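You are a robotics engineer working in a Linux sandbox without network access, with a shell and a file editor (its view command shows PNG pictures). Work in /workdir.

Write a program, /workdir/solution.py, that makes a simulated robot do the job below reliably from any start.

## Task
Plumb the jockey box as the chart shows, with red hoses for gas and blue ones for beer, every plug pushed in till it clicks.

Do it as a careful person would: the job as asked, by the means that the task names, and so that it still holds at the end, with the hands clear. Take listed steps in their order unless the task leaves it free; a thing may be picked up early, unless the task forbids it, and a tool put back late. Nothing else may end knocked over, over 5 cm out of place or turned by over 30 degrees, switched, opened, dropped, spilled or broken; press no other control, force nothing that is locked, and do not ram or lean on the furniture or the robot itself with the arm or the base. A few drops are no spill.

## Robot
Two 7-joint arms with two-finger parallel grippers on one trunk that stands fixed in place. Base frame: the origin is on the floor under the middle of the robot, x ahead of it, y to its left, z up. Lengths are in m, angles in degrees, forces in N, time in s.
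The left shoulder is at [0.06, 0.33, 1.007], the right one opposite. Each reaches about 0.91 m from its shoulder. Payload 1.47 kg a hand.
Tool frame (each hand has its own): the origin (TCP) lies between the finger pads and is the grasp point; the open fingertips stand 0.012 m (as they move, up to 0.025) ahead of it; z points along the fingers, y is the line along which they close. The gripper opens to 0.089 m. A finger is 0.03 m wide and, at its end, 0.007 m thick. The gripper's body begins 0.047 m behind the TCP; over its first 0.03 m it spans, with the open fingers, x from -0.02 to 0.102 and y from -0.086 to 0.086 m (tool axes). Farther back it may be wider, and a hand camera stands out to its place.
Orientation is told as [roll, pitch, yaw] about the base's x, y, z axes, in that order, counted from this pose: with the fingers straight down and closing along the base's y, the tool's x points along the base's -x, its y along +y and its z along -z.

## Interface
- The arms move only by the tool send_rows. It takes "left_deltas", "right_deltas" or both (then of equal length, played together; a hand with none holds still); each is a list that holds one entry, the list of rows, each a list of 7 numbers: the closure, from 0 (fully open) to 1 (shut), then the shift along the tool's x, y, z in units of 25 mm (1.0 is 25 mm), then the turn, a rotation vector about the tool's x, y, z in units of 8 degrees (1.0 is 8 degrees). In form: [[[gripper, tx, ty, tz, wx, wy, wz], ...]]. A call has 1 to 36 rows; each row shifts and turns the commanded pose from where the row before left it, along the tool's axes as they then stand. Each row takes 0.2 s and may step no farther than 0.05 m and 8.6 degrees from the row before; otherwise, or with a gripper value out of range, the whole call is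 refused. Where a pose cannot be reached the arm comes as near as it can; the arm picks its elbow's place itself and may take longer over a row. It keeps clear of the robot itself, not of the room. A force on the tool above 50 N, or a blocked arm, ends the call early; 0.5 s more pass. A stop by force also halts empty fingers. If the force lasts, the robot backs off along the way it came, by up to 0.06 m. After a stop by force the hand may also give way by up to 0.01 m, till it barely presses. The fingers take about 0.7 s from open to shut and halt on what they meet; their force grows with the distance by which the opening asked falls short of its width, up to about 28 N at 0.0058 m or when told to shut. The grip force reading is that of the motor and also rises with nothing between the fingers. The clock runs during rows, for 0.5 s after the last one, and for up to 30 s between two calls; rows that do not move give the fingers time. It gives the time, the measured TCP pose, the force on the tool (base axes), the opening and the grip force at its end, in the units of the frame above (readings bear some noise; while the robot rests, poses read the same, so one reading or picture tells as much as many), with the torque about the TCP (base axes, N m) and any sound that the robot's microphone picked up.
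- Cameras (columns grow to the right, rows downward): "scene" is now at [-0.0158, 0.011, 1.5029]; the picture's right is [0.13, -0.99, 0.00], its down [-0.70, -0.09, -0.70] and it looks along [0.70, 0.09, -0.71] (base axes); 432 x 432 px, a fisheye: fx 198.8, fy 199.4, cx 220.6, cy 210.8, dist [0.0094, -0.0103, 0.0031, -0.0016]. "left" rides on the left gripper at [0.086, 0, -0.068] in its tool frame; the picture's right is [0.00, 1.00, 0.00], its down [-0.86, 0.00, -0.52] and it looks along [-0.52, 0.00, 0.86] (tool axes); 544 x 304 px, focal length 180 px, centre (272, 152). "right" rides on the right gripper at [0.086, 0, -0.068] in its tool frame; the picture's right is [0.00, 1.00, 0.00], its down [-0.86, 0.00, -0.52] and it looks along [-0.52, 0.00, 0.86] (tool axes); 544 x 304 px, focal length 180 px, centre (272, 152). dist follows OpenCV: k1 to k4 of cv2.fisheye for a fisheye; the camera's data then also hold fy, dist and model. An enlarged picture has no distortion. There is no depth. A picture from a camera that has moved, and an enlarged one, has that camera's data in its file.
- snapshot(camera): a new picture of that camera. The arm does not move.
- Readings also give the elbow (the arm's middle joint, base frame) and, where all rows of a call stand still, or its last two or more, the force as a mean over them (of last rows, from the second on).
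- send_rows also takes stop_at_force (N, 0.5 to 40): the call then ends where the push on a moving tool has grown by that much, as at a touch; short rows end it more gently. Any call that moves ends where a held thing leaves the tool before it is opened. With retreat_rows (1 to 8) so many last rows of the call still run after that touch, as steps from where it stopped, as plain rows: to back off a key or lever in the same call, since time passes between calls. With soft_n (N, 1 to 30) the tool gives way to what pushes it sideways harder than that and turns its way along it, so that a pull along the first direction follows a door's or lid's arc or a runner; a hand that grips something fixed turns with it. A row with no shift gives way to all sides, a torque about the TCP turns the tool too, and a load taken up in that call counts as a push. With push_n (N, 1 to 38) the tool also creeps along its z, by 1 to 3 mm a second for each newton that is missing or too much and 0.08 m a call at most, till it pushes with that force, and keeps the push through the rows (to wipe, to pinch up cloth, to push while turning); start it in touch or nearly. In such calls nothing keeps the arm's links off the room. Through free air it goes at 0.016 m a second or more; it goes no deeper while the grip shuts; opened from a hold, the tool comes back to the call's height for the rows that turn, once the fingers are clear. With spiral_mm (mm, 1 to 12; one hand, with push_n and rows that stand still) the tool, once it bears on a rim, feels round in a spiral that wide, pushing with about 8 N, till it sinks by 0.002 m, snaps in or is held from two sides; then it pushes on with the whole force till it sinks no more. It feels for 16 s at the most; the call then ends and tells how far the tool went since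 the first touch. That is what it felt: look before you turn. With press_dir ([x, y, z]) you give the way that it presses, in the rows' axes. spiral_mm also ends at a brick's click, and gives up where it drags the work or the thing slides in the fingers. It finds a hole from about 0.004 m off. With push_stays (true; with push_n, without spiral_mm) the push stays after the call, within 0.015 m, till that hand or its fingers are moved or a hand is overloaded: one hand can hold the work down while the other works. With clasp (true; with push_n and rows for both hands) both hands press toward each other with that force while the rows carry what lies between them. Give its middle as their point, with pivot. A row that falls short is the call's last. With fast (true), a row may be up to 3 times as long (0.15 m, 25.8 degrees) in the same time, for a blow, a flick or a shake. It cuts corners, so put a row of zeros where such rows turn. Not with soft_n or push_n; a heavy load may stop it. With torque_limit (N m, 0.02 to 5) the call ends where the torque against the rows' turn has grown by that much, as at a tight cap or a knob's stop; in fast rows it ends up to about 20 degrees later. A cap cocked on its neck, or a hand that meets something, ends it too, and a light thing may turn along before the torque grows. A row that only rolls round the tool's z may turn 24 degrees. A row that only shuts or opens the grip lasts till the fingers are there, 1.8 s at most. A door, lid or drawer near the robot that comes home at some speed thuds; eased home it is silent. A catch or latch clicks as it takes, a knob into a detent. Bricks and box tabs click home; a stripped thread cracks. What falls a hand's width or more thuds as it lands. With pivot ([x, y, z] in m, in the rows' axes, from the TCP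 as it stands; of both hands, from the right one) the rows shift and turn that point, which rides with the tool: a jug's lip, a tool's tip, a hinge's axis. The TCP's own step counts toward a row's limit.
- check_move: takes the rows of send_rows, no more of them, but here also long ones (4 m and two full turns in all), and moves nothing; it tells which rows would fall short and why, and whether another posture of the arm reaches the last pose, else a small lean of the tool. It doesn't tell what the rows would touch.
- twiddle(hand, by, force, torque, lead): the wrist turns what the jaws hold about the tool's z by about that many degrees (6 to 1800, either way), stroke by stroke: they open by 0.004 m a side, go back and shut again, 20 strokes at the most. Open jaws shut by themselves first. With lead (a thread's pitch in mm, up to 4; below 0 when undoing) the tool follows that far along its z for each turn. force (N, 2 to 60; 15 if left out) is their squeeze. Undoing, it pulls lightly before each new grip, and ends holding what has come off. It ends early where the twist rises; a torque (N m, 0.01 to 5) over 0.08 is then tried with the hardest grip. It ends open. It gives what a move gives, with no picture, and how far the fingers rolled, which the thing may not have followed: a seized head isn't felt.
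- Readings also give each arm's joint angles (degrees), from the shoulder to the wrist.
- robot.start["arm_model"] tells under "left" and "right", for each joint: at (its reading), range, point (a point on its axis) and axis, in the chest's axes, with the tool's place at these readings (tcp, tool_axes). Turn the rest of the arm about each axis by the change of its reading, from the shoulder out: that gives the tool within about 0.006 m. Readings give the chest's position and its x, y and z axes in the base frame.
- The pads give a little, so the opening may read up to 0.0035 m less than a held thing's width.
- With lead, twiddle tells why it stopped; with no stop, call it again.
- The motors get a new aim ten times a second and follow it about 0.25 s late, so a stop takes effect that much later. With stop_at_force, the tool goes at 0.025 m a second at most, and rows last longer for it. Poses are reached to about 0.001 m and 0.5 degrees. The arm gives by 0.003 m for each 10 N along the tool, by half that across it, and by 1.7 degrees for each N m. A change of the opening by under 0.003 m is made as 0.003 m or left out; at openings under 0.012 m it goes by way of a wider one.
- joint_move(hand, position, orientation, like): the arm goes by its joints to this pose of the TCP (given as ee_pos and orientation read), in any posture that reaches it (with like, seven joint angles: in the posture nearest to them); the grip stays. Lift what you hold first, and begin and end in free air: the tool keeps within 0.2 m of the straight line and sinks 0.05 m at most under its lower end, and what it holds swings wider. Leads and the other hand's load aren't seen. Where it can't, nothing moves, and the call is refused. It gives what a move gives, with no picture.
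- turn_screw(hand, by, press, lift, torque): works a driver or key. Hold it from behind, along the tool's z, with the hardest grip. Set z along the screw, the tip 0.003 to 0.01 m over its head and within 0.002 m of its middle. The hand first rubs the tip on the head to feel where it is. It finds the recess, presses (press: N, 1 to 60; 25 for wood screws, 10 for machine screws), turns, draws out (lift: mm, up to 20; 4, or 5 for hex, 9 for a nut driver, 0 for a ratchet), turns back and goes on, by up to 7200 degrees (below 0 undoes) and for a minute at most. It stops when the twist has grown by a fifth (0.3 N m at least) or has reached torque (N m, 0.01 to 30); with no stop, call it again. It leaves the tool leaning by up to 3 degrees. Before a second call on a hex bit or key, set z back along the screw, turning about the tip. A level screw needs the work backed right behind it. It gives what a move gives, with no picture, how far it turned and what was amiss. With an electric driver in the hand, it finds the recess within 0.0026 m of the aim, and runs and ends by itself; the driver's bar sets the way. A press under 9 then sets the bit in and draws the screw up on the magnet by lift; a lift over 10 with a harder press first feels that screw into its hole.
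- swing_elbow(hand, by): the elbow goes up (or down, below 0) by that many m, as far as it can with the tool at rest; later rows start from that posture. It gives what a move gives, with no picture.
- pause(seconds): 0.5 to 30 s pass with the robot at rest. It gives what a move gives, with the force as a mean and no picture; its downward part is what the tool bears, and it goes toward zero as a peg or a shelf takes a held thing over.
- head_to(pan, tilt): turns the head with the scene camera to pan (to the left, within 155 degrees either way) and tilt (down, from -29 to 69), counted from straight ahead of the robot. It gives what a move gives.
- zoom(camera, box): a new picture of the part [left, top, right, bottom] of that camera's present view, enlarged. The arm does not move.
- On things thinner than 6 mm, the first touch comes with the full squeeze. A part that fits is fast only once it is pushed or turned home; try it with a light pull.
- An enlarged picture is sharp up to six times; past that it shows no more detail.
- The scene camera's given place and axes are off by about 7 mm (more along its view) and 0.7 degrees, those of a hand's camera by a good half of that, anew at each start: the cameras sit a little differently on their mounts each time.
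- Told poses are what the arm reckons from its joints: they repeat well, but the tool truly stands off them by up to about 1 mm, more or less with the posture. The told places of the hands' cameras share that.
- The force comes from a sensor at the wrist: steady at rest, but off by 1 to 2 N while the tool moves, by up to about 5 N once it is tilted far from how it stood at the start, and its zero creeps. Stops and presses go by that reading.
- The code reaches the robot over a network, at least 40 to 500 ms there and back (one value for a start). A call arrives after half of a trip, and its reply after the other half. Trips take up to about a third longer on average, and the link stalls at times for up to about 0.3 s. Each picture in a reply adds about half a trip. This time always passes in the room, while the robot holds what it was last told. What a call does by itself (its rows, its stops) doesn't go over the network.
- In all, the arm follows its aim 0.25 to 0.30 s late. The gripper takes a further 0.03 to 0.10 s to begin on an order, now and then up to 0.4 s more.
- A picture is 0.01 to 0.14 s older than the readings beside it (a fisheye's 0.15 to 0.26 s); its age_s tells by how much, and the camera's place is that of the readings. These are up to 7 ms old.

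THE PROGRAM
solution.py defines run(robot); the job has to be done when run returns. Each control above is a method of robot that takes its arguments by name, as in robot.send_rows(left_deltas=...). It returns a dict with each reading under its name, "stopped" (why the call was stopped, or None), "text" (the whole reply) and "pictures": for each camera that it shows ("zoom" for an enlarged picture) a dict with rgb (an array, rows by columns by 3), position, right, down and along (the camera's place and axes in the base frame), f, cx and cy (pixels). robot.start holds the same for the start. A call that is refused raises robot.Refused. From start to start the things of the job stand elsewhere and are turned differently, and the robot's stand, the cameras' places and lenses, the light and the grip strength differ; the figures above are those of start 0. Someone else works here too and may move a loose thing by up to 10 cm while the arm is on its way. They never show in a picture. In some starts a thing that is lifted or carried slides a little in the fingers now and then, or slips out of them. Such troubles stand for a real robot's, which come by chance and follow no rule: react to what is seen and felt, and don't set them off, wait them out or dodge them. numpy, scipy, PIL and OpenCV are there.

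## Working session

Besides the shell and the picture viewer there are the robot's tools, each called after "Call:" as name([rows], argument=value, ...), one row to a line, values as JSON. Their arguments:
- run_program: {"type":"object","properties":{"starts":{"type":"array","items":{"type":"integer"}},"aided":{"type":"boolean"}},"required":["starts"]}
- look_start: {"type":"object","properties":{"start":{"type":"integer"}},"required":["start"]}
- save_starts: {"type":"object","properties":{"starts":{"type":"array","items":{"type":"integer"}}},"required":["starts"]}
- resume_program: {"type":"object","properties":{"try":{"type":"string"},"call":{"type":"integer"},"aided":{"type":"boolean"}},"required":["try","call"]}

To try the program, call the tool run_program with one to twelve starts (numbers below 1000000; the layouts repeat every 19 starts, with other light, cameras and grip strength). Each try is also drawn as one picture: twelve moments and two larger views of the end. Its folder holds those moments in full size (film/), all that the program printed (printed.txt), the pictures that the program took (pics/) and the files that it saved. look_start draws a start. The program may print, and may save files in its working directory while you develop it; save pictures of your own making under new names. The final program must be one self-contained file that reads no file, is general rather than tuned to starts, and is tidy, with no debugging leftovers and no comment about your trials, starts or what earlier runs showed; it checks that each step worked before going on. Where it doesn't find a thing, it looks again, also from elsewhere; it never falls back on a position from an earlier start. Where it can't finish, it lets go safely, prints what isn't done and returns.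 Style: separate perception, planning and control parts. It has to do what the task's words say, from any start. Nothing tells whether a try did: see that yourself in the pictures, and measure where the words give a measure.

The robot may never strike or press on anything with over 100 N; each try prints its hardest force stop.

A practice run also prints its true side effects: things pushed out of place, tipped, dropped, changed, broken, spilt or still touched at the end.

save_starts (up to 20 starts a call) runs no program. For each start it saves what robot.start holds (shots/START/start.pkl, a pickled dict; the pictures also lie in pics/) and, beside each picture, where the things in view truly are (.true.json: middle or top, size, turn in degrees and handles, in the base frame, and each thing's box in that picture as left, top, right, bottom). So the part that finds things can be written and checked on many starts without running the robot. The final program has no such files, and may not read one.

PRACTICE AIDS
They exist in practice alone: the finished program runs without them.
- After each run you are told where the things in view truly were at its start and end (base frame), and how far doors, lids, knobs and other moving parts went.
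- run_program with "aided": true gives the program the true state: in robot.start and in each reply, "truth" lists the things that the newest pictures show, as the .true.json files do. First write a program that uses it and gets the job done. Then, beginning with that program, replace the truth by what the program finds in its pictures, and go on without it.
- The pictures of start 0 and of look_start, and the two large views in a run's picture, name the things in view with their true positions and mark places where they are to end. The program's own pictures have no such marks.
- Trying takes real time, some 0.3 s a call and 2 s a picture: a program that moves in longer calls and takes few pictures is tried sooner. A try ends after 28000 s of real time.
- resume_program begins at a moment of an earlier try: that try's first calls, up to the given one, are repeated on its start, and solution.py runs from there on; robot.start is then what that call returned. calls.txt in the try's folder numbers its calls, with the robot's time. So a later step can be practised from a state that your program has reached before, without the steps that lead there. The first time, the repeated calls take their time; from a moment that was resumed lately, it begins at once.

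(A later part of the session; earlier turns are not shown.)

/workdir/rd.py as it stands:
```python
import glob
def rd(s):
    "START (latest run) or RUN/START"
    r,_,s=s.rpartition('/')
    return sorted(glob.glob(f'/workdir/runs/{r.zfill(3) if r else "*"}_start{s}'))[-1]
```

```bash
cd /workdir; cp -r src src_v10; python sm.py 233 252 213 222 224 226 227 239 238 234 | cut -c1-170; grep follow runs/039*/log.txt | uniq
```

```text
== 039_start233
 S1@64 R r hose.06(.31,-.23,-168 HI) o26>(.54,-.47,-86)
 S2@96 L r(.49,.14,94)>(.34,.55,90) & R r(.55,-.52,-86)>(.34,-.13,-90)x
 S3@150 R b(.58,-.45,-78)>(.57,-.53,-78)
 S4@182 L r(.49,.45,81)>reg-cider & R r(.36,-.20,-126)>keg-cider@-120 P5+ P7+
 S5@258 L b(.36,.16,96,r17) o27>(.38,.40,90) & R b(.49,-.49,-78)>(.38,-.28,-90)
 S6@316 R b(.57,-.52,-77)>box-stout & L b(.46,.14,102)>keg-stout@120 P5+ P5+
 S7@389 L b(.38,.39,94)>box-cider & R b(.38,-.28,-89)>keg-cider@-120 h0.22 [ 0. 1. -0.7] -0.0 P6+ P7+
 S8@465 R r(.34,-.13,-88)>reg-stout & L r(.34,.54,95)>keg-stout@120 P8+ P5+
 S9@542
== 039_start252
 S1@64 R r hose.06(.31,-.23,-169 HI) o26>(.54,-.47,-85)
 S2@97 L r(.49,.14,94)>(.44,.55,81) & R r(.54,-.53,-85)>(.34,-.13,-99)
 S3@152 R b(.57,-.45,-79)>(.55,-.55,-80)
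 S4@186 L r(.49,.45,80)>reg-cider & R r(.36,-.20,-126)>keg-cider@-120 P5+ P7+
 S5@262 L b(.46,.12,282 flip)>(.42,.13,285)
 S6@297 R r(.34,-.13,-100)>reg-stout & L r(.44,.54,86)>keg-stout@120 P7+ P5+
 S7@374 L b(.36,.16,95)>(.33,.13,96) & R b(.49,-.49,-78)>(.40,-.55,-84)x
 S8@431 R b(.55,-.53,-80)>box-stout & L b(.42,.12,106)>keg-stout@150 P6+ P8+
 S9@511 L b(.33,.12,100)>box-cider & R b(.40,-.55,-84)>keg-cider@-120 P7+ P6+
 S10@590
== 039_start213
 S1@64 L b(.44,.10,84,r-24) o27>(.27,.46,93) & R b(.43,-.55,-101)>(.30,-.22,-87)
 S2@126 L r(.40,.27,93,r-17) o27>(.40,.07,93) & R r(.41,-.40,-85)>(.43,-.61,-87)
 S3@187 R r hose.04(.25,-.34,-132) o26>(.36,-.32,-87)
 S4@220 L r(.30,.29,101)>(.34,.34,90) & R r(.36,-.37,-95)>(.34,-.34,-90)
 S5@277 R b(.28,-.51,-92 HI)>(.26,-.61,-91)
 S6@312 L r(.40,.06,97)>reg-cider & R r(.43,-.61,-86)>keg-cider@-120 P6+ P4+
 S7@389 R b(.26,-.61,-90)>box-stout & L b(.27,.07,92) o27>keg-stout@120 P6+ P5+
 S8@466 R r(.34,-.34,-89)>reg-stout & L r(.34,.33,95)>keg-stout@120 h0.29 [ 3.7 0. -2.4] 0.9 P5+ P5+
 S9@542 L b(.26,.45,96)>box-cider & R b(.30,-.22,-86)>keg-cider@-120 h0.21 [ 0.6 2. -2.1] 1.3 P8+ h0.33 [ 0.7 0.1 -3.1] 0.7 P5+
 S10@622
== 039_start222
 S1@67 L r(.40,.20,114,r-24) o27>(.24,.07,90) & R r(.34,-.45,-97)>(.24,-.61,-90)
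 S2@126 R b(.39,-.50,-88,r9) o27>box-stout & L b(.36,.17,92)>keg-stout@120 h0.16 [0.4 0.7 0.2] 0.4 m-1.6 P5+ P4+
 S3@203 L b(.27,.15,94)>(.27,.19,93) & R b(.31,-.53,-86)>(.30,-.49,-87)
 S4@256 R r(.24,-.61,-89 HI)>(.27,-.65,-87)
 S5@289 L r(.33,.36,92)>reg-cider & R r(.34,-.32,-89)>keg-cider@-120 P7+ P4+
 S6@364 L b(.27,.18,96 HI)>(.29,.41,91)
 S7@396 L b(.29,.40,91)>box-cider & R b(.30,-.27,-85)>keg-cider@-120 P7+ P4+
 S8@469 R r(.27,-.64,-87)>reg-stout & L r(.23,.03,97)>keg-stout@120 P7+ P7+
 S9@547
== 039_start224
 S1@64 L r(.48,.36,88)>(.32,.28,90) & R r(.45,-.31,-273 flip)>(.32,-.40,-270)
 S2@119 L r(.36,.30,93)>(.35,.39,94)
 S3@153 L r(.35,.39,95 HI)>(.50,.47,83)
 S4@186 R r(.40,-.20,-96 HI)>(.43,-.27,-95)
 S5@218 L r(.49,.41,89)>reg-cider & R r(.43,-.26,-96)>keg-cider@-120 P8+ P5+
 S6@295 L r(.32,.28,94)>(.38,.37,84)
 S7@327 L b(.30,.20,96)>(.29,.41,95)
 S8@360 L b(.42,.10,80)>(.42,.41,85)
 S9@393 R r(.32,-.30,-89)>reg-stout & L r(.38,.37,84)>keg-stout@120 P6+ P5+
 S10@468 R b(.36,-.27,-91) o23>(.31,-.25,-103) !right hand was stopped on its way! s22
 S11@494 L b(.43,.41,85)>(.34,.43,97)
 S12@526 R b hose.20(.36,-.07,-68 HI) o26>(.38,-.39,-84)
 S13@559 R b(.39,-.58,-79)>box-stout & L b(.33,.09,95)>keg-stout@150 m-0.7 P5+xx P8+
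 S14@641 L b(.34,.43,98)>box-cider & R b(.37,-.25,-90)>keg-cider@-120 P7+ P5+
 S15@716
== 039_start226
 S1@67 L r(.44,.39,92,r-9) o27>(.43,.63,93)
 S2@100 R b(.37,-.31,-91)>(.34,-.51,-92)
 S3@133 R r hose.04(.44,-.04,-63 HI) o18>(.41,-.32,-89)
 S4@166 L b(.37,.17,91,r-17) o27>(.36,.22,87) & R b(.33,-.50,-92)>(.33,-.46,-93) !hose could not be lifted! s07
 S5@222 L b(.37,.17,89,r-17) o27>(.36,.22,87) & R b(.33,-.51,-272 flip)>(.33,-.46,-273)
 S6@285 L r(.42,.63,94)>reg-cider & R r(.46,-.05,-82)>keg-cider@-120 P5+ P4+
 S7@357 R r(.41,-.37,-91)>reg-stout@9 & L r(.39,.30,94)>keg-stout@120 P8+ P5+
 S8@434 R b(.33,-.46,-92)>box-stout & L b(.36,.22,90)>keg-stout@150 P6+ P8+
 S9@512 L b(.31,.29,89)>box-cider & R b(.29,-.38,-91)>keg-cider@-120 P6+ P5+
 S10@587
== 039_start227
 S1@67 L r(.39,.42,89,r-17) o23>(.25,.52,90) & R r(.41,-.25,-89,r24) o27>(.25,-.16,-90) !hose could not be lifted! s01
 S2@128 L r(.39,.60,87)>(.25,.58,90) & R r(.35,-.07,-79,r17) o27>(.25,-.10,-90)
 S3@187 L r(.39,.42,91,r-17) o27>(.37,.52,93) & R r(.40,-.25,-269,r-17 flip) o27>(.41,-.16,-267)
 S4@255 L r(.37,.52,97)>reg-cider & R r(.40,-.16,-87)>keg-cider@-120 P5+ P5+
 S5@330 R b(.35,-.28,-89)>box-stout & L b(.34,.40,90)>keg-stout@120 P6+ P4+
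 S6@406 L b(.29,.35,91)>box-cider & R b(.30,-.32,-89)>keg-cider@-120 h0.23 [ 0.6 -1.5 -0.7] 1.0 P5+ P5+
 S7@481 R r(.24,-.10,-89)>reg-stout & L r(.25,.57,95)>keg-stout@120 P7+ P4+
 S8@557
== 039_start239
 S1@67 R b(.35,-.47,-91)>(.24,-.49,-99)
 S2@100 L r(.42,.38,88,r-17) o27>(.25,.52,90) & R r(.39,-.29,-93)>(.25,-.16,-90)
 S3@159 L r(.34,.38,86)>(.38,.40,90) & R r(.32,-.27,-107,r-17) o27>(.38,-.28,-90)
 S4@217 R b(.23,-.49,-100 HI)>(.34,-.53,-91)
 S5@250 L r(.38,.40,94)>reg-cider & R r(.38,-.28,-89) o23>keg-cider@-120 P6+ P4+
 S6@322 R b(.33,-.53,-92)>box-stout & L b(.35,.15,92)>keg-stout@120 P6+ P7+
 S7@397 L b(.29,.30,92)>box-cider & R b(.31,-.37,-83)>keg-cider@-120 h0.23 [ 0.9 -1.8 0.6] 0.7 P8+ P4+
 S8@472 R r(.25,-.16,-90)>reg-stout & L r(.25,.51,94)>keg-stout@120 P8+ P4+
 S9@546
== 039_start238
 S1@67 L r(.43,.33,268 flip HI)>(.23,.47,274)
 S2@101 R r(.33,-.29,-90)>(.32,-.49,-93)
 S3@134 L r(.38,.18,90)>(.31,.19,96)
 S4@167 R b(.40,-.56,-81)>(.36,-.55,-87)
 S5@199 R b(.36,-.56,-100)>(.28,-.55,-97)
 S6@232 L r(.23,.46,96 HI)>(.33,.45,89)
 S7@264 NONE L r(.33,.45,73 HI)>(.29,.45,92)
 S8@296 L b(.37,.08,67)>(.42,.09,77)
 S9@329 R b(.28,-.55,-106)>box-stout & L b(.42,.09,69)>keg-stout@120 P7+ m-0.2 P4+
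 S10@409 R b(.29,-.41,-88)>(.29,-.61,-87)
 S11@442 L r(.29,.45,80)>reg-cider & R r(.31,-.22,-80)>keg-cider@-120 P5+ P5+
 S12@515 R b(.29,-.61,-87 HI)>(.25,-.61,-92)
 S13@548 R b(.25,-.60,-92 HI)>(.25,-.65,-92)
 S14@581 L b(.28,.03,91)>(.25,.07,93) & R b(.25,-.64,-92)>(.29,-.61,-87)
 S15@634 L r(.31,.19,286 flip)>(.27,.22,276) & R r(.32,-.48,-91)>(.34,-.46,-84)
 S16@687 R r(.34,-.46,-83)>reg-stout & L r(.27,.21,100)>keg-stout@120 P6+ m2.7 P5+
 S17@762 L b(.26,.06,97)>box-cider & R b(.29,-.61,-86)>keg-cider@-120 P8+ m2.5 P6-2.9 m2.5 P4+
 S18@854
== 039_start234
 S1@67 L b(.56,.19,92,r-24 TIP HI) o27>(.52,.55,93)
 S2@119 L b(.51,.22,90) o27>(.39,.13,93) & R b(.47,-.45,-93)>(.42,-.55,-87)
 S3@176 L r(.47,.38,99)>(.41,.46,99) & R r(.56,-.27,-88,r17) o27>(.52,-.22,-81)
 S4@236 L b(.51,.54,95)>(.51,.55,93) & R b(.58,-.13,-83,r24) o27>(.54,-.13,-87)
 S5@297 R r(.45,-.30,-95) o27>(.47,-.39,-85)
 S6@331 R b(.54,-.13,-87)>box-stout & L b(.51,.54,96)>keg-stout@120 P5+ P6+
 S7@408 L r(.41,.45,103)>reg-cider & R r(.51,-.22,-81)>keg-cider@-120 P5+ h0.32 [ 0.7 -0.6 -3.3] 0.5 P6+
 S8@484 R r(.47,-.38,-86)>reg-stout & L r(.40,.28,99)>keg-stout@120 P7+ P7+
 S9@564 L b(.39,.12,96,r-9) o27>box-cider & R b(.42,-.55,-86)>keg-cider@-120 h0.2 [-0.1 0.1 0.2] -1.1 P8+ P5+
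 S10@642
runs/039_start213/log.txt:   follow box [[4.1, 0.9], [4.4, -0.2]]
runs/039_start213/log.txt:   follow box [[4.1, 0.9], [4.4, -0.1]]
runs/039_start213/log.txt:   follow box [[4.1, 0.7], [4.4, -0.2]]
runs/039_start213/log.txt:   follow box [[4.1, 0.9], [4.4, -0.0]]
runs/039_start213/log.txt:   follow box [[4.0, 0.9], [4.3, -0.1]]
runs/039_start213/log.txt:   follow box [[4.2, 0.9], [4.5, -0.1]]
runs/039_start213/log.txt:   follow box [[4.1, 0.9], [4.4, -0.1]]
runs/039_start213/log.txt:   follow box [[4.4, -0.1]]
runs/039_start213/log.txt:   follow box [[4.5, -0.0]]
runs/039_start216/log.txt:   follow regulator [[3.0, 1.1], [2.6, 0.7]]
runs/039_start216/log.txt:   follow regulator [[3.1, 1.1], [2.7, 0.7]]
runs/039_start216/log.txt:   follow regulator [[3.0, 1.1], [2.6, 0.7]]
runs/039_start216/log.txt:   follow regulator [[3.1, 1.1], [2.8, 0.7]]
runs/039_start216/log.txt:   follow regulator [[3.2, 1.0]]
runs/039_start216/log.txt:   follow regulator [[3.1, 1.0]]
runs/039_start216/log.txt:   follow regulator [[3.2, 1.0]]
runs/039_start224/log.txt:   follow box [[-8.8, -2.2], [-9.2, 0.5]]
runs/039_start238/log.txt:   follow box [[1.9, 1.1], [2.8, 0.7]]
runs/039_start238/log.txt:   follow box [[1.9, 0.9], [2.7, 0.6]]
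runs/039_start238/log.txt:   follow box [[2.0, 1.0], [2.9, 0.6]]
runs/039_start238/log.txt:   follow box [[1.9, 1.1], [2.8, 0.7]]
runs/039_start238/log.txt:   follow box [[1.8, 0.9], [2.7, 0.6]]
runs/039_start238/log.txt:   follow box [[1.9, 0.9], [2.7, 0.6]]
runs/039_start238/log.txt:   follow box [[1.9, 0.9], [2.7, 0.5]]
runs/039_start238/log.txt:   follow box [[1.9, 1.0], [2.8, 0.7]]
runs/039_start238/log.txt:   follow box [[1.8, 1.0], [2.7, 0.7]]
runs/039_start238/log.txt:   follow box [[2.8, 0.6]]
runs/039_start238/log.txt:   follow box [[2.8, 0.7]]
runs/039_start238/log.txt:   follow box [[2.9, 0.6]]
runs/039_start238/log.txt:   follow box [[2.8, 0.6]]
runs/039_start238/log.txt:   follow box [[2.8, 0.7]]
```

View /workdir/runs/039_start224/film.png

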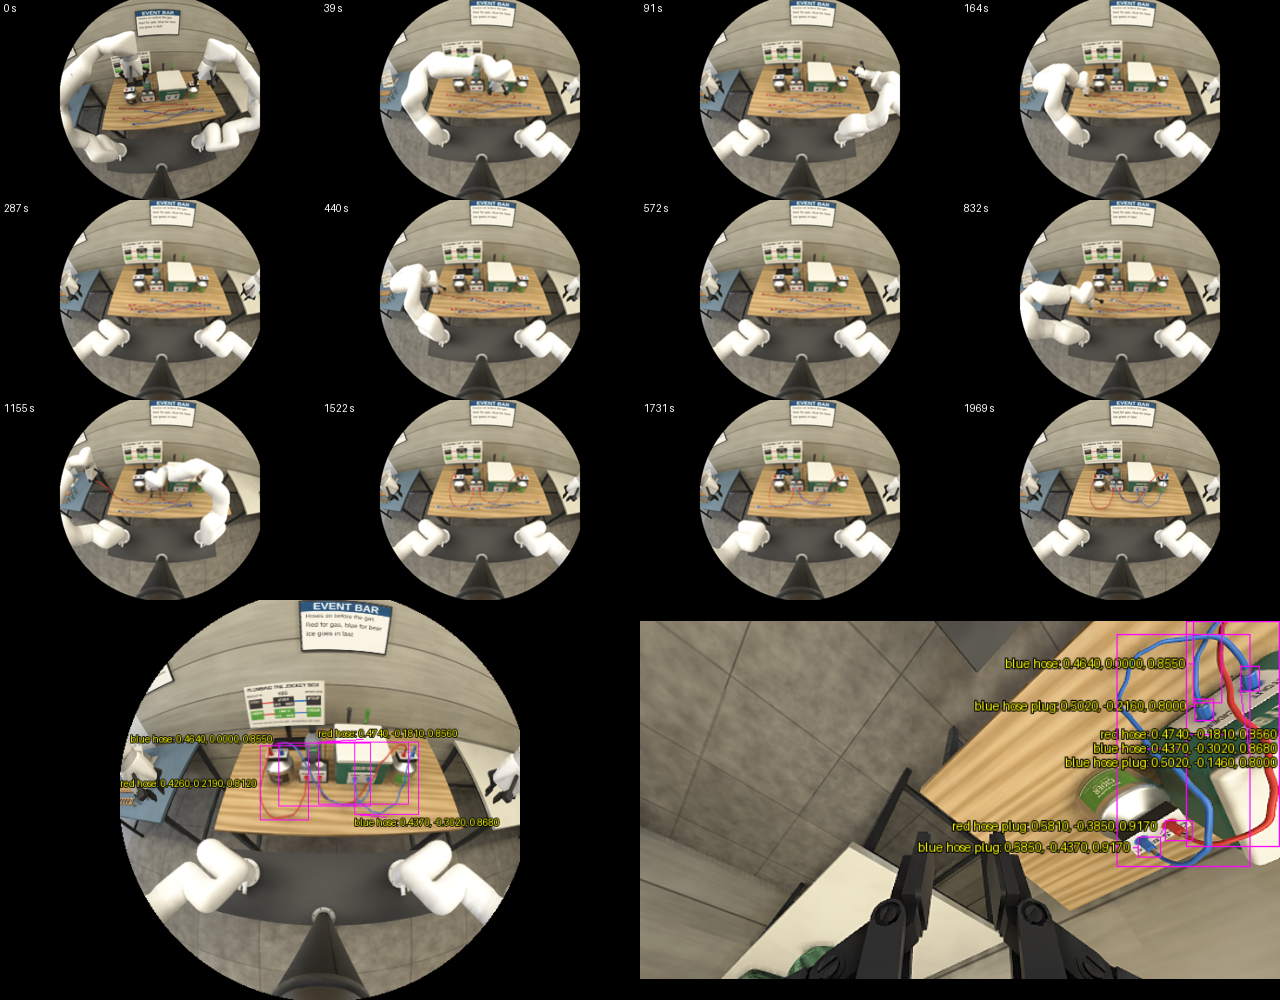

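```bash
cd /workdir; head -8 runs/039_start224/log.txt | cut -c1-200; grep -h "^   box\|^   regulator" runs/03[5-9]*/log.txt | awk '{print $1,$2,$3}' | sort | uniq -c; grep -l "^   box ('cider'\|^   regulator ('cider'" runs/0*/log.txt; python -c "
import cv2
a=cv2.imread('runs/039_start224/top01.png'); b=cv2.imread('runs/039_start224/top15.png')
import numpy as np
cv2.imwrite('v/a.png',np.vstack([a[100:600,400:1500],b[100:700,400:1500]]))"; grep -n "def reads_cider" -B2 -A32 src/1_perception.py
```

```text
   t19.9 l [0.5704, 0.2256, 1.0425] [0.1, 13.2, -169.8] F[-0.1, 0.6, 0.3] T[-0.09, 0.0, 0.0] w0.0888 q[12, -3, 1, 108, -6, 63, 26]  
   t24.6 l [0.567, 0.2258, 1.0434] [0.0, 17.9, 100.0] F[0.8, -1.4, 0.3] T[0.21, 0.13, -0.04] w0.0888 q[10, 3, -7, 100, 18, 74, -81]  
   t28.7 l [0.5679, 0.2241, 1.0412] [0.1, 75.0, 95.1] F[1.3, -3.0, 0.4] T[0.2, 0.01, -0.12] w0.0888 q[-5, 14, -14, 110, 73, 94, -126]  
   t32.1 l [0.5684, 0.2257, 1.042] [-0.6, 75.0, 134.5] F[0.4, -2.2, -0.2] T[0.1, 0.02, 0.27] w0.0888 q[1, -15, -6, 143, 102, 48, -128]  
   t38.6 l [0.3937, -0.084, 0.9292] [0.0, -11.2, 43.8] F[-0.6, 0.4, 0.0] T[-0.07, -0.07, -0.02] w0.0888 q[31, 16, 28, 102, -20, 68, -70]  
   t42.3 l [0.3396, 0.0597, 0.8678] [0.1, -11.4, -1.4] F[0.4, -0.3, 0.1] T[0.04, 0.08, 0.04] w0.0888 q[27, -16, 21, 149, -4, 38, -130]  
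   t72.2 l [0.2001, 0.5501, 1.1292] [-0.2, -0.3, 45.1] F[0.0, -0.2, 0.0] T[0.02, -0.01, 0.0] w0.0888 q[9, -54, -31, 118, -26, 109, -155] {'stop_at_force': 8} 
   t79.5 r [0.5725, -0.4136, 1.0415] [0.0, 13.0, 170.1] F[-0.3, -0.1, -0.5] T[0.02, -0.06, 0.0] w0.0888 q[15, -4, -24, 109, -2, 62, 2]  
      1 box ('cider', 'stout')
     51 box ('stout', 'cider')
     52 regulator ('stout', 'cider')
runs/039_start224/log.txt
245-
246-
247:def reads_cider(view, fixture, index):
248-    """Positive where the word over this socket is CIDER, negative where it is STOUT."""
249-    right = np.cross(fixture.back, UP)
250-    across, above = np.meshgrid(np.arange(-0.029, 0.029, 0.0004), np.arange(0.036, 0.015, -0.0004))
251-    points = fixture.points[index] + across[..., None] * right + above[..., None] * UP
252-    patch = sample(view.rgb.mean(-1).astype(np.float32), view.project(points))
253-    seen = lettering(ramp(patch / max(np.percentile(patch, 80), 1), 0.85, 0.45).astype(np.float32))
254-    scores = []
255-    for word in ("CIDER", "STOUT"):
256-        ink = np.zeros((80, 260), np.uint8)
257-        cv2.putText(ink, word, (10, 60), cv2.FONT_HERSHEY_SIMPLEX, 2, 255, 7)
258-        scores.append(seen @ lettering(ink.astype(np.float32) / 255))
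259-    return scores[0] - scores[1]
260-
261-
262-def greenness(view, keg):
263-    """The share of green on a keg's label; the chart and the labels show cider in green."""
264-    facing = bearing(view.position - keg.middle)
265-    points = [keg.middle + KEG_RADIUS * heading(facing + angle) - depth * UP
266-              for angle in np.linspace(-0.7, 0.7, 15) for depth in np.linspace(0.085, 0.145, 8)]
267-    r, g, b = (sample(channel, view.project(points)) for channel in channels(view.rgb))
268-    return float(np.mean((g > 1.1 * r) & (g > 1.3 * b)))
269-
270-
271-# ---- The table and the plugs ---------------------------------------------------------
272-
273-def find_table(top, height, fixtures):
274-    """The table's colour and its outline (a convex polygon)."""
275-    front = np.mean([fixture.middle for fixture in fixtures], 0)
276-    spots = np.array([[front[0] - x, front[1] + y, height]
277-                      for x in np.linspace(0.08, 0.2, 10) for y in np.linspace(-0.3, 0.3, 30)])
278-    r, g, b = channels(top.rgb)
279-    colour = np.array([np.median(sample(channel, top.project(spots))) for channel in (r, g, b)])
```

View /workdir/v/a.png

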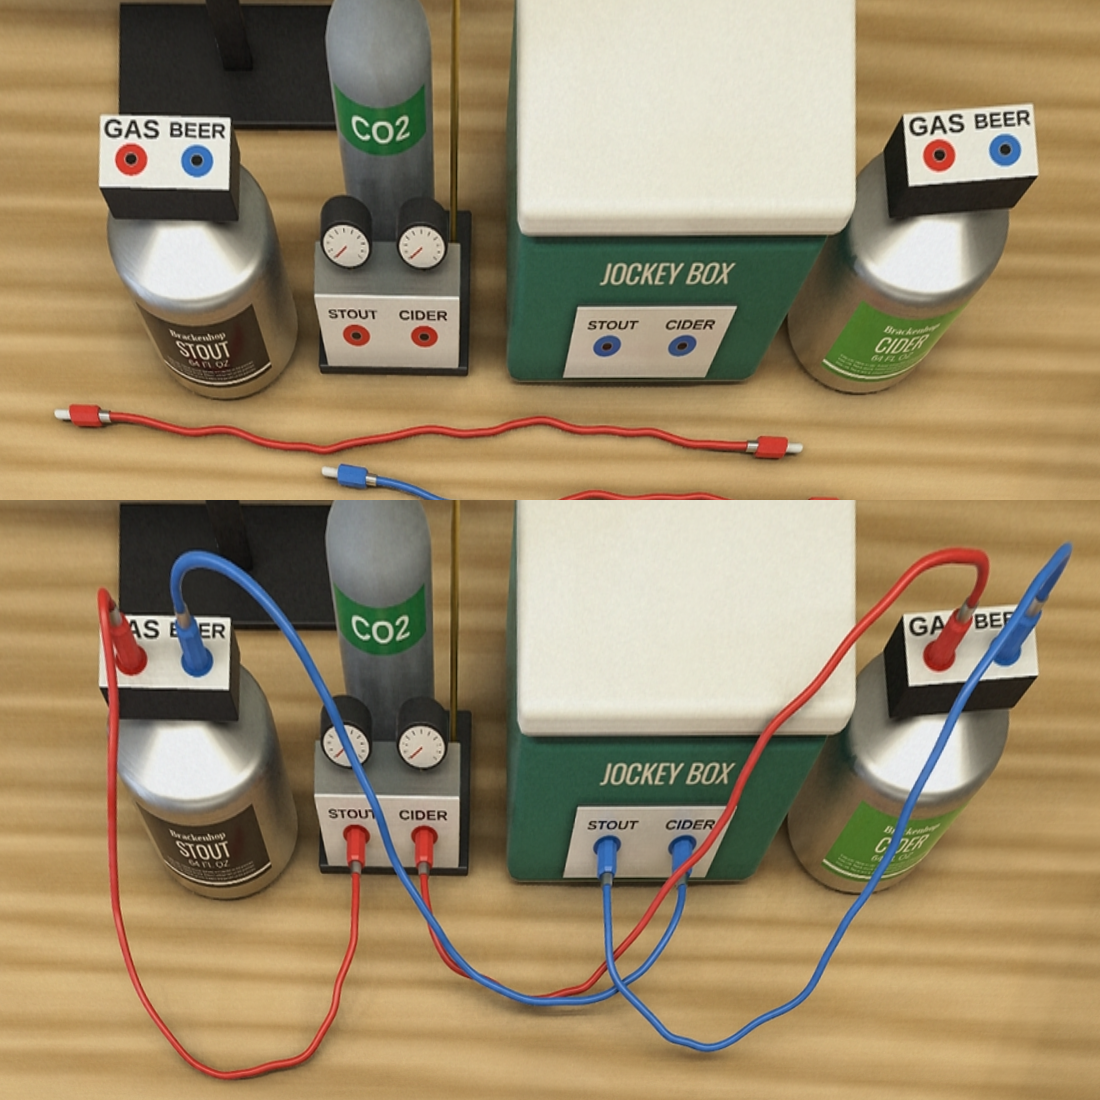

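```bash
cd /workdir; sed -n 8,23p runs/039_start224/log.txt | cut -c1-330; grep "ring" runs/039_start224/log.txt; grep -A1 -h "^table" runs/039_start2{13,16,38,33}/log.txt | cut -c1-400;  grep "ring" runs/039_start213/log.txt; sed -n 120,246p src/1_perception.py
```

```text
   t79.5 r [0.5725, -0.4136, 1.0415] [0.0, 13.0, 170.1] F[-0.3, -0.1, -0.5] T[0.02, -0.06, 0.0] w0.0888 q[15, -4, -24, 109, -2, 62, 2]  
   t84.2 r [0.5725, -0.4138, 1.0413] [-0.2, 18.1, -99.9] F[-0.5, 0.0, -0.2] T[0.01, -0.06, -0.02] w0.0888 q[8, 10, -29, 91, 23, 84, -104]  
   t87.9 r [0.5722, -0.4145, 1.0428] [0.5, 74.5, -94.8] F[0.3, -0.9, -0.9] T[0.15, 0.02, 0.04] w0.0888 q[-19, 33, -25, 84, 70, 118, -129]  
   t91.4 r [0.5716, -0.4137, 1.0414] [-1.3, 75.3, -136.4] F[-0.2, -1.3, -0.5] T[0.09, -0.04, 0.11] w0.0888 q[-9, -2, -28, 129, 83, 74, -125]  
   t99.2 r [0.3219, -0.1844, 0.8745] [-0.5, -11.2, 0.6] F[-0.3, 0.2, -0.1] T[-0.03, -0.05, -0.02] w0.0888 q[27, -38, 7, 165, -3, 44, -146]  
   t124.0 r [0.1976, -0.5515, 1.1284] [0.4, -0.1, -45.4] F[-0.7, 0.4, -0.2] T[-0.08, -0.1, -0.02] w0.0888 q[4, -52, -30, 118, -24, 108, -158] {'stop_at_force': 8} 
table 0.7397 [('l', 'keg', False), ('l', 'keg', True), ('l', 'keg', True), ('l', 'keg', True), ('l', 'reg', True), ('l', 'reg', True), ('r', 'keg', False), ('r', 'keg', True), ('r', 'keg', True), ('r', 'keg', True), ('r', 'box', True)]
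{'scene': [-2.1, 0.9, -16.5, 0.0, 0.0, -0.1], 'left': [-2.0, -1.4, -5.4, -0.2, -0.3, 0.0], 'right': [-0.5, -1.9, -0.5, 0.1, -0.0, 0.1]}
   regulator ('stout', 'cider') [[529.6, 88.7, 792.0], [528.5, 24.8, 792.1]] 63.9
   box ('cider', 'stout') [[526.4, -144.6, 794.4], [527.0, -217.8, 794.4]] 73.2
   keg ('stout', 'stout') [[576.6, 252.2, 907.3], [575.7, 200.6, 907.1]] 51.6
   keg ('cider', 'cider') [[581.6, -386.1, 905.5], [586.2, -438.3, 905.3]] 52.4
   follow box [[-8.8, -2.2], [-9.2, 0.5]]
SURVEY 1 call 64 {} ['r P(0.36,0.32,93,0.99)-P(0.39,-0.38,-91,0.99) 0.648 u0o1', 'r P(0.45,-0.33,-93,0.99)-P(0.48,0.38,88,0.99) 0.648 u0o0', 'b P(0.30,0.22,96,0.99)-P(0.37,-0.49,-80,0.98) 0.649 u0o1', 'b P(0.43,0.11,81,0.99)-P(0.33,-0.59,-98,0.98) 0.649 u2o0']
   stock 2.85 2.85 0
PLAN L r(0.48,0.36,88) o32 -> (0.32,0.28,90) & R r(0.45,-0.31,-273 flip) o32 -> (0.32,-0.40,-270)
   ring 0.85 [-0.  -0.  -0.7] plug 0.34 [ 0.2  0.5 -1.6] -1.7
   ring 0.9 [-0.2 -0.3  0. ] plug 0.34 [-0.4  1.2  0.7] -2.6
   ring 0.92 [-0.  -0.8  1.2] plug 0.32 [-0.1 -0.6  1. ] 0.8
   ring 0.9 [-0.1  0.3  0. ] plug 0.34 [ 0.2 -1.1 -0.9] 0.5
   ring 0.85 [-0.   0.7  5.9] plug 0.31 [ 0.  -0.7  0.8] 0.0
   ring 0.87 [-0.1 -0.2  0. ] plug 0.32 [ 0.1 -0.3 -2.1] -1.7
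   ring 0.86 [-0.   1.   4.6] plug 0.29 [ 0.3  0.1 -0.1] -2.1
   ring 0.88 [-0.4  0.3  0. ] plug 0.31 [-0.7  0.6  0.2] -1.7
table 0.7411 [('l', 'keg', True), ('l', 'keg', True), ('l', 'keg', True), ('l', 'keg', True), ('l', 'reg', True), ('l', 'reg', True), ('r', 'keg', True), ('r', 'keg', True), ('r', 'keg', True), ('r', 'keg', True), ('r', 'box', True)]
{'scene': [0.8, 2.4, 3.1, 0.2, 0.1, 0.6], 'left': [-0.2, -0.9, -0.4, 0.0, 0.5, 0.4], 'right': [-1.1, -2.6, 4.6, 0.2, -0.0, -0.0]}
--
table 0.7413 [('l', 'keg', True), ('l', 'keg', True), ('l', 'keg', True), ('l', 'keg', True), ('l', 'reg', True), ('l', 'reg', True), ('r', 'keg', False), ('r', 'keg', True), ('r', 'keg', True), ('r', 'keg', True), ('r', 'box', True), ('r', 'box', True)]
{'scene': [-3.9, 3.2, -4.5, 0.1, -0.1, 0.5], 'left': [-5.6, 0.0, 3.9, 0.1, -0.1, 0.0], 'right': [1.4, -2.4, 1.8, 0.2, -0.2, 0.2]}
--
table 0.7397 [('l', 'keg', True), ('l', 'keg', True), ('l', 'keg', True), ('l', 'keg', True), ('l', 'reg', True), ('l', 'reg', True), ('r', 'keg', True), ('r', 'keg', True), ('r', 'keg', True), ('r', 'keg', True), ('r', 'box', True), ('r', 'box', True)]
{'scene': [3.2, 3.0, -6.5, 0.1, -0.2, 0.5], 'left': [1.2, -0.9, 4.5, 0.1, 0.3, -0.5], 'right': [-1.0, 1.8, 0.3, 0.1, -0.1, -0.0]}
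--
table 0.7392 [('l', 'keg', False), ('l', 'keg', True), ('l', 'keg', True), ('l', 'keg', True), ('l', 'reg', True), ('l', 'reg', True), ('r', 'keg', True), ('r', 'keg', True), ('r', 'keg', False), ('r', 'keg', True), ('r', 'box', True)]
{'scene': [0.6, -1.1, -12.3, 0.2, 0.3, -0.4], 'left': [-1.8, -1.1, -1.9, 0.2, 0.0, 0.7], 'right': [0.2, 2.4, -4.9, -0.1, 0.2, -0.2]}
   ring 0.79 [-0.2  1.6 -0.6] plug 0.28 [ 0.5  2.  -2.2] 1.8
   ring 0.82 [ 0.2 -0.4  0. ] plug 0.31 [ 1.1  0.8 -1.7] -0.0
   ring 0.79 [ 0.   0.4 -1.2] plug 0.25 [ 0.7 -0.1 -1.2] 0.2
   ring 0.85 [-0.  -0.3  0. ] plug 0.29 [ 0.3  0.2 -0.7] 1.4
   ring 0.78 [ 0.1 -0.4 -1.2] plug 0.29 [ 3.7  0.  -2.4] 0.9
   ring 0.84 [-0.3 -0.1  0. ] plug 0.3 [ 0.2  0.1 -1. ] 1.7
   ring 0.66 [ 0.   1.4 -0.9] plug 0.21 [ 0.6  2.  -2.1] 1.3
   ring 0.88 [ 0.1 -0.5  0. ] plug 0.33 [ 0.7  0.1 -3.1] 0.7
                return np.linalg.norm((pixels - middle) @ spin / (np.array(sizes) / 2), axis=-1)

            if np.percentile(np.abs(radius(outline[:, 0]) - 1), 90) > 0.05 + 1.2 / min(sizes):
                continue
            span = np.arange(-int(max(sizes) / 2), int(max(sizes) / 2) + 1)
            pixels = np.round(middle) + np.stack(np.meshgrid(span, span), -1).reshape(-1, 2)
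            away, value = radius(pixels), sample(chroma, pixels)
            band, core = value[(away > 0.6) & (away < 0.85)], value[away < 0.25]
            if not len(core) or np.mean(core) > 0.55 * np.median(band) or np.percentile(band, 10) < 0.5 * np.median(band):
                continue
            hole = ramp(value / np.median(band), 0.85, 0.35) * (away < 0.7)
            rings.append(Ring(colour, hole @ pixels / hole.sum(), max(sizes) + 1))
    return rings


@dataclass(eq=False)
class Fixture:
    """A keg, the regulator or the jockey box, placed by its two sockets."""
    kind: str
    points: np.ndarray
    drinks: tuple = ()

    @property
    def colours(self):
        return KINDS[self.kind][0]

    @property
    def middle(self):
        return self.points.mean(0)

    @property
    def back(self):
        """The level direction from its front to its back."""
        return unit(np.cross(self.points[0] - self.points[1], UP))

    @property
    def inward(self):
        """The direction in which a plug goes in."""
        return -UP if self.kind == "keg" else self.back


def find_fixtures(view):
    """Pair the rings up into fixtures; the table's height follows from the rings' spacing."""
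    rings = find_rings(view)
    best = None
    for table in np.arange(0.55, 0.95, 0.004):
        pairs = []
        for kind, (colours, spacing, height) in KINDS.items():
            for pair in itertools.permutations(rings, 2):
                if (pair[0].colour, pair[1].colour) != colours:
                    continue
                points = view.at_height([ring.pixel for ring in pair], table + height)
                error = np.linalg.norm(points[0] - points[1]) / spacing - 1
                if abs(error) < 0.1 and (kind == "keg" or points[0, 1] > points[1, 1]):
                    pairs.append((error ** 2, Fixture(kind, points)))
        cost = sum(error - 0.01 for error, _ in pairs)
        if best is None or cost < best[0]:
            best = (cost, table, [fixture for _, fixture in pairs])
    return best[2], best[1]


def match_rings(view, rings, fixture, wanted, reach):
    """The pixels of these sockets of a fixture, which may stand off by `reach`; None if not seen."""
    points = fixture.points[wanted]
    scale = view.f / max((points.mean(0) - view.position) @ view.axes[:, 2], 1e-3)
    choices = [[ring.pixel for ring in rings if ring.colour == fixture.colours[index]
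                and 0.7 < ring.width / (2 * RING_RADIUS * scale) < 1.9] for index in wanted]
    best, least = None, 1.0
    for pixels in itertools.product(*choices):
        errors = (pixels - view.project(points)) / scale
        misfit = max(np.linalg.norm(errors.mean(0)) / reach, np.linalg.norm(errors[0] - errors[-1]) / (0.004 + 0.3 * reach))
        if misfit < least:
            best, least = np.array(pixels), misfit
    return best


def locate_ring(view, point, normal, colour, reach):
    """Where in its panel a ring truly lies, even if partly hidden, and how well it shows."""
    step, across = 0.0004, unit(np.cross(normal, view.axes[:, 1]))
    directions = np.array([across, np.cross(normal, across)]) * step
    inner, outer = int((RING_RADIUS + 0.003) / step), int((RING_RADIUS + 0.003 + reach) / step)
    grid = np.stack(np.meshgrid(*[np.arange(-outer, outer + 1)] * 2), -1)
    level = sample(colour_map(view.rgb, colour), view.project(point + grid @ directions))
    radius = step * np.hypot(*np.meshgrid(*[np.arange(-inner, inner + 1)] * 2))
    zones = (radius < 0.0046, (radius > 0.0052) & (radius < RING_RADIUS), (radius > RING_RADIUS) & (radius < RING_RADIUS + 0.003))
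    pattern = sum(weight * zone / zone.sum() for weight, zone in zip((-0.6, 1.0, -0.7), zones))
    fit = cv2.matchTemplate(level.astype(np.float32), pattern.astype(np.float32), cv2.TM_CCORR)
    best = np.argwhere(fit > fit.max() - 0.02).mean(0)[::-1]
    return point + (best - (outer - inner)) @ directions, float(fit.max())


def adjust(sightings, fixtures):
    """Find the sockets and how each camera sits on its mount, from rings seen in many pictures.

    A sighting is (camera, view, fixture, pixels). The fixtures are moved to the best places;
    the cameras' offsets are returned.
    """
    cameras = ("scene",) + HANDS
    spread = np.array([[0.008] * 3 + [0.012] * 3] + [[0.004] * 3 + [0.007] * 3] * 2).ravel()
    first = np.array([fixture.points for fixture in fixtures])

    def errors(x):
        offsets = dict(zip(cameras, (x[:18] * spread).reshape(3, 6)))
        points = first + 0.03 * x[18:].reshape(first.shape)
        out = [0.7 * x, (points[:, 0, 2] - points[:, 1, 2]) / 0.002]
        for camera, view, fixture, pixels in sightings:
            view, pair = view.corrected(offsets[camera]), points[fixtures.index(fixture)]
            depth = (pair.mean(0) - view.position) @ view.axes[:, 2]
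            out.append(((view.project(pair) - pixels) / view.f * depth / 0.0007).ravel())
        return np.concatenate(out)

    x = optimize.least_squares(errors, np.zeros(18 + first.size), loss="soft_l1", max_nfev=60).x
    for fixture, points in zip(fixtures, first + 0.03 * x[18:].reshape(first.shape)):
        fixture.points = points
    return dict(zip(cameras, (x[:18] * spread).reshape(3, 6)))


def lettering(ink):
    """A word's ink, cut to its extent and brought to a fixed size and contrast."""
    rows, columns = np.flatnonzero(ink.mean(1) > 0.08), np.flatnonzero(ink.mean(0) > 0.05)
    if not len(rows) or not len(columns):
        return np.zeros(16 * 72)
    word = cv2.resize(ink[rows[0]:rows[-1] + 1, columns[0]:columns[-1] + 1], (72, 16), interpolation=cv2.INTER_AREA)
    word = cv2.GaussianBlur(word, (0, 0), 1.0).ravel()
    return unit(word - word.mean())
```

```bash
cd /workdir; ls runs/039_start224/pics | head -70 | tr '\n' ' '; ls runs/039_start224/pics | wc -l; cat runs/039_start224/pics/$(ls runs/039_start224/pics | grep json | sed -n 12p); sed -n 1,95p src/1_perception.py; grep -h "^   box\|^   regulator\|^   keg" runs/03[5-9]*/log.txt | python -c "
import sys,re,numpy as np,collections
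D=collections.defaultdict(list)
for l in sys.stdin:
    v=[float(x) for x in re.findall(r'-?\d+\.\d+',l)]; D[l.split()[0]].append([(v[2]+v[5])/2,v[6]])
for k,v in D.items(): print(k,len(v),np.percentile(v,[0,5,25,50,75,95,100],axis=0).T.round(1))
"
```

```text
000_left.json 000_left.png 000_right.json 000_right.png 000_scene.json 000_scene.png 006_zoom.json 006_zoom.png 007_zoom.json 007_zoom.png 008_zoom.json 008_zoom.png 009_zoom.json 009_zoom.png 010_zoom.json 010_zoom.png 011_zoom.json 011_zoom.png 013_zoom.json 013_zoom.png 014_zoom.json 014_zoom.png 015_zoom.json 015_zoom.png 016_zoom.json 016_zoom.png 020_zoom.json 020_zoom.png 023_zoom.json 023_zoom.png 027_zoom.json 027_zoom.png 031_zoom.json 031_zoom.png 035_zoom.json 035_zoom.png 038_zoom.json 038_zoom.png 046_zoom.json 046_zoom.png 049_zoom.json 049_zoom.png 053_zoom.json 053_zoom.png 057_zoom.json 057_zoom.png 061_zoom.json 061_zoom.png 066_zoom.json 066_zoom.png 067_zoom.json 067_zoom.png 068_zoom.json 068_zoom.png 069_zoom.json 069_zoom.png 070_zoom.json 070_zoom.png 071_zoom.json 071_zoom.png 072_zoom.json 072_zoom.png 074_zoom.json 074_zoom.png 075_zoom.json 075_zoom.png 076_zoom.json 076_zoom.png 084_zoom.json 084_zoom.png 466
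{"position": [-0.0266, 0.0001, 1.4852], "right": [0.0014, -1.0, 0.0], "down": [-0.8379, -0.0012, -0.5458], "along": [0.5458, 0.0008, -0.8379], "f": 875.1, "cx": -182.1, "cy": 93.7, "age_s": 0.179}
# ======================================================================================
# Perception
# ======================================================================================

@dataclass
class View:
    """A pinhole picture; the columns of `axes` are its right, down and along directions."""
    rgb: np.ndarray
    position: np.ndarray
    axes: np.ndarray
    f: float
    centre: np.ndarray

    @classmethod
    def of(cls, picture):
        axes = np.column_stack([picture["right"], picture["down"], picture["along"]])
        return cls(picture["rgb"], np.array(picture["position"], float),
                   Rotation.from_matrix(axes).as_matrix(), picture["f"],
                   np.array([picture["cx"], picture["cy"]]) - 0.5)

    def corrected(self, offset):
        """The same picture with the camera shifted and turned on its mount."""
        return View(self.rgb, self.position + self.axes @ offset[:3], self.axes @ turn(offset[3:]),
                    self.f, self.centre)

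    def project(self, points):
        local = (np.asarray(points) - self.position) @ self.axes
        return self.centre + self.f * local[..., :2] / np.maximum(local[..., 2:], 1e-3)

    def ray(self, pixels):
        flat = (np.asarray(pixels, float) - self.centre) / self.f
        return unit(np.concatenate([flat, np.ones_like(flat[..., :1])], -1) @ self.axes.T)

    def on_plane(self, pixels, point, normal):
        ray = self.ray(pixels)
        return self.position + ray * (((point - self.position) @ normal) / (ray @ normal))[..., None]

    def at_height(self, pixels, height):
        return self.on_plane(pixels, height * UP, UP)


def sample(image, pixels):
    """The image's values at these (column, row) places; zero outside of it."""
    pixels = np.asarray(pixels)
    return ndimage.map_coordinates(image, [pixels[..., 1], pixels[..., 0]], order=1, mode="constant")


def top_view(views, height, x_range, y_range, step):
    """Join pictures from one place into a map of the level plane at this height (ahead is up)."""
    position = views[0].position
    shape = (int((x_range[1] - x_range[0]) / step), int((y_range[1] - y_range[0]) / step))
    top = View(None, position, np.array([[0.0, -1, 0], [-1, 0, 0], [0, 0, -1]]),
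               (position[2] - height) / step,
               np.array([y_range[1] - position[1], x_range[1] - position[0]]) / step)
    total, weight = np.zeros(shape + (3,), np.float32), np.full(shape, 1e-6, np.float32)

    def lens(view):
        return np.array([[view.f, 0, view.centre[0]], [0, view.f, view.centre[1]], [0, 0, 1]])

    for view in views:
        mapping = lens(view) @ view.axes.T @ top.axes @ np.linalg.inv(lens(top))
        inside = np.pad(np.ones(np.subtract(view.rgb.shape[:2], 2), np.uint8), 1)
        fade = np.minimum(cv2.distanceTransform(inside, cv2.DIST_C, 3), 12)
        flags = cv2.INTER_LINEAR | cv2.WARP_INVERSE_MAP
        share = cv2.warpPerspective(fade, mapping, shape[::-1], flags=flags)
        total += share[..., None] * cv2.warpPerspective(view.rgb, mapping, shape[::-1], flags=flags)
        weight += share
    top.rgb = (total / weight[..., None]).astype(np.uint8)
    return top


def channels(rgb):
    return np.moveaxis(cv2.GaussianBlur(rgb.astype(np.float32), (0, 0), 0.7) + 10, -1, 0)


def colour_map(rgb, colour):
    """How surely each pixel has the colour of the red or the blue parts, from 0 to 1."""
    r, g, b = channels(rgb)
    if colour == "red":
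        return ramp(np.log(r / g) - np.abs(np.log(g / b)), 0.15, 0.55) * ramp(r - g, 15, 40)
    return ramp(np.log(b / r), 0.15, 0.55) * ramp(np.log(b / g), 0.05, 0.25) * ramp(b - r, 10, 35)


def white_map(rgb, table_colour):
    """How surely each pixel has the pale grey of a plug's stem rather than the table's colour."""
    r, g, b = channels(rgb)
    table = np.asarray(table_colour, float) + 10
    paler = np.log(b / r) - np.log(table[2] / table[0])
    coloured = colour_map(rgb, "red") + colour_map(rgb, "blue")
    return ramp(paler, 0.12, 0.32) * ramp(g / table[1], 0.35, 0.6) * (1 - np.minimum(coloured, 1))


# ---- Sockets and fixtures ------------------------------------------------------------

regulator 52 [[789.4 790.7 791.3 791.7 792.4 792.9 793.5]
 [ 63.6  63.8  63.9  64.   64.1  64.2  64.4]]
box 52 [[793.  798.4 799.6 800.1 800.8 802.  803.1]
 [ 68.8  69.6  69.9  70.   70.1  70.3  73.2]]
keg 104 [[903.2 904.6 906.3 906.9 907.4 909.  912. ]
 [ 51.3  51.6  51.8  51.9  52.1  52.5  52.8]]
```

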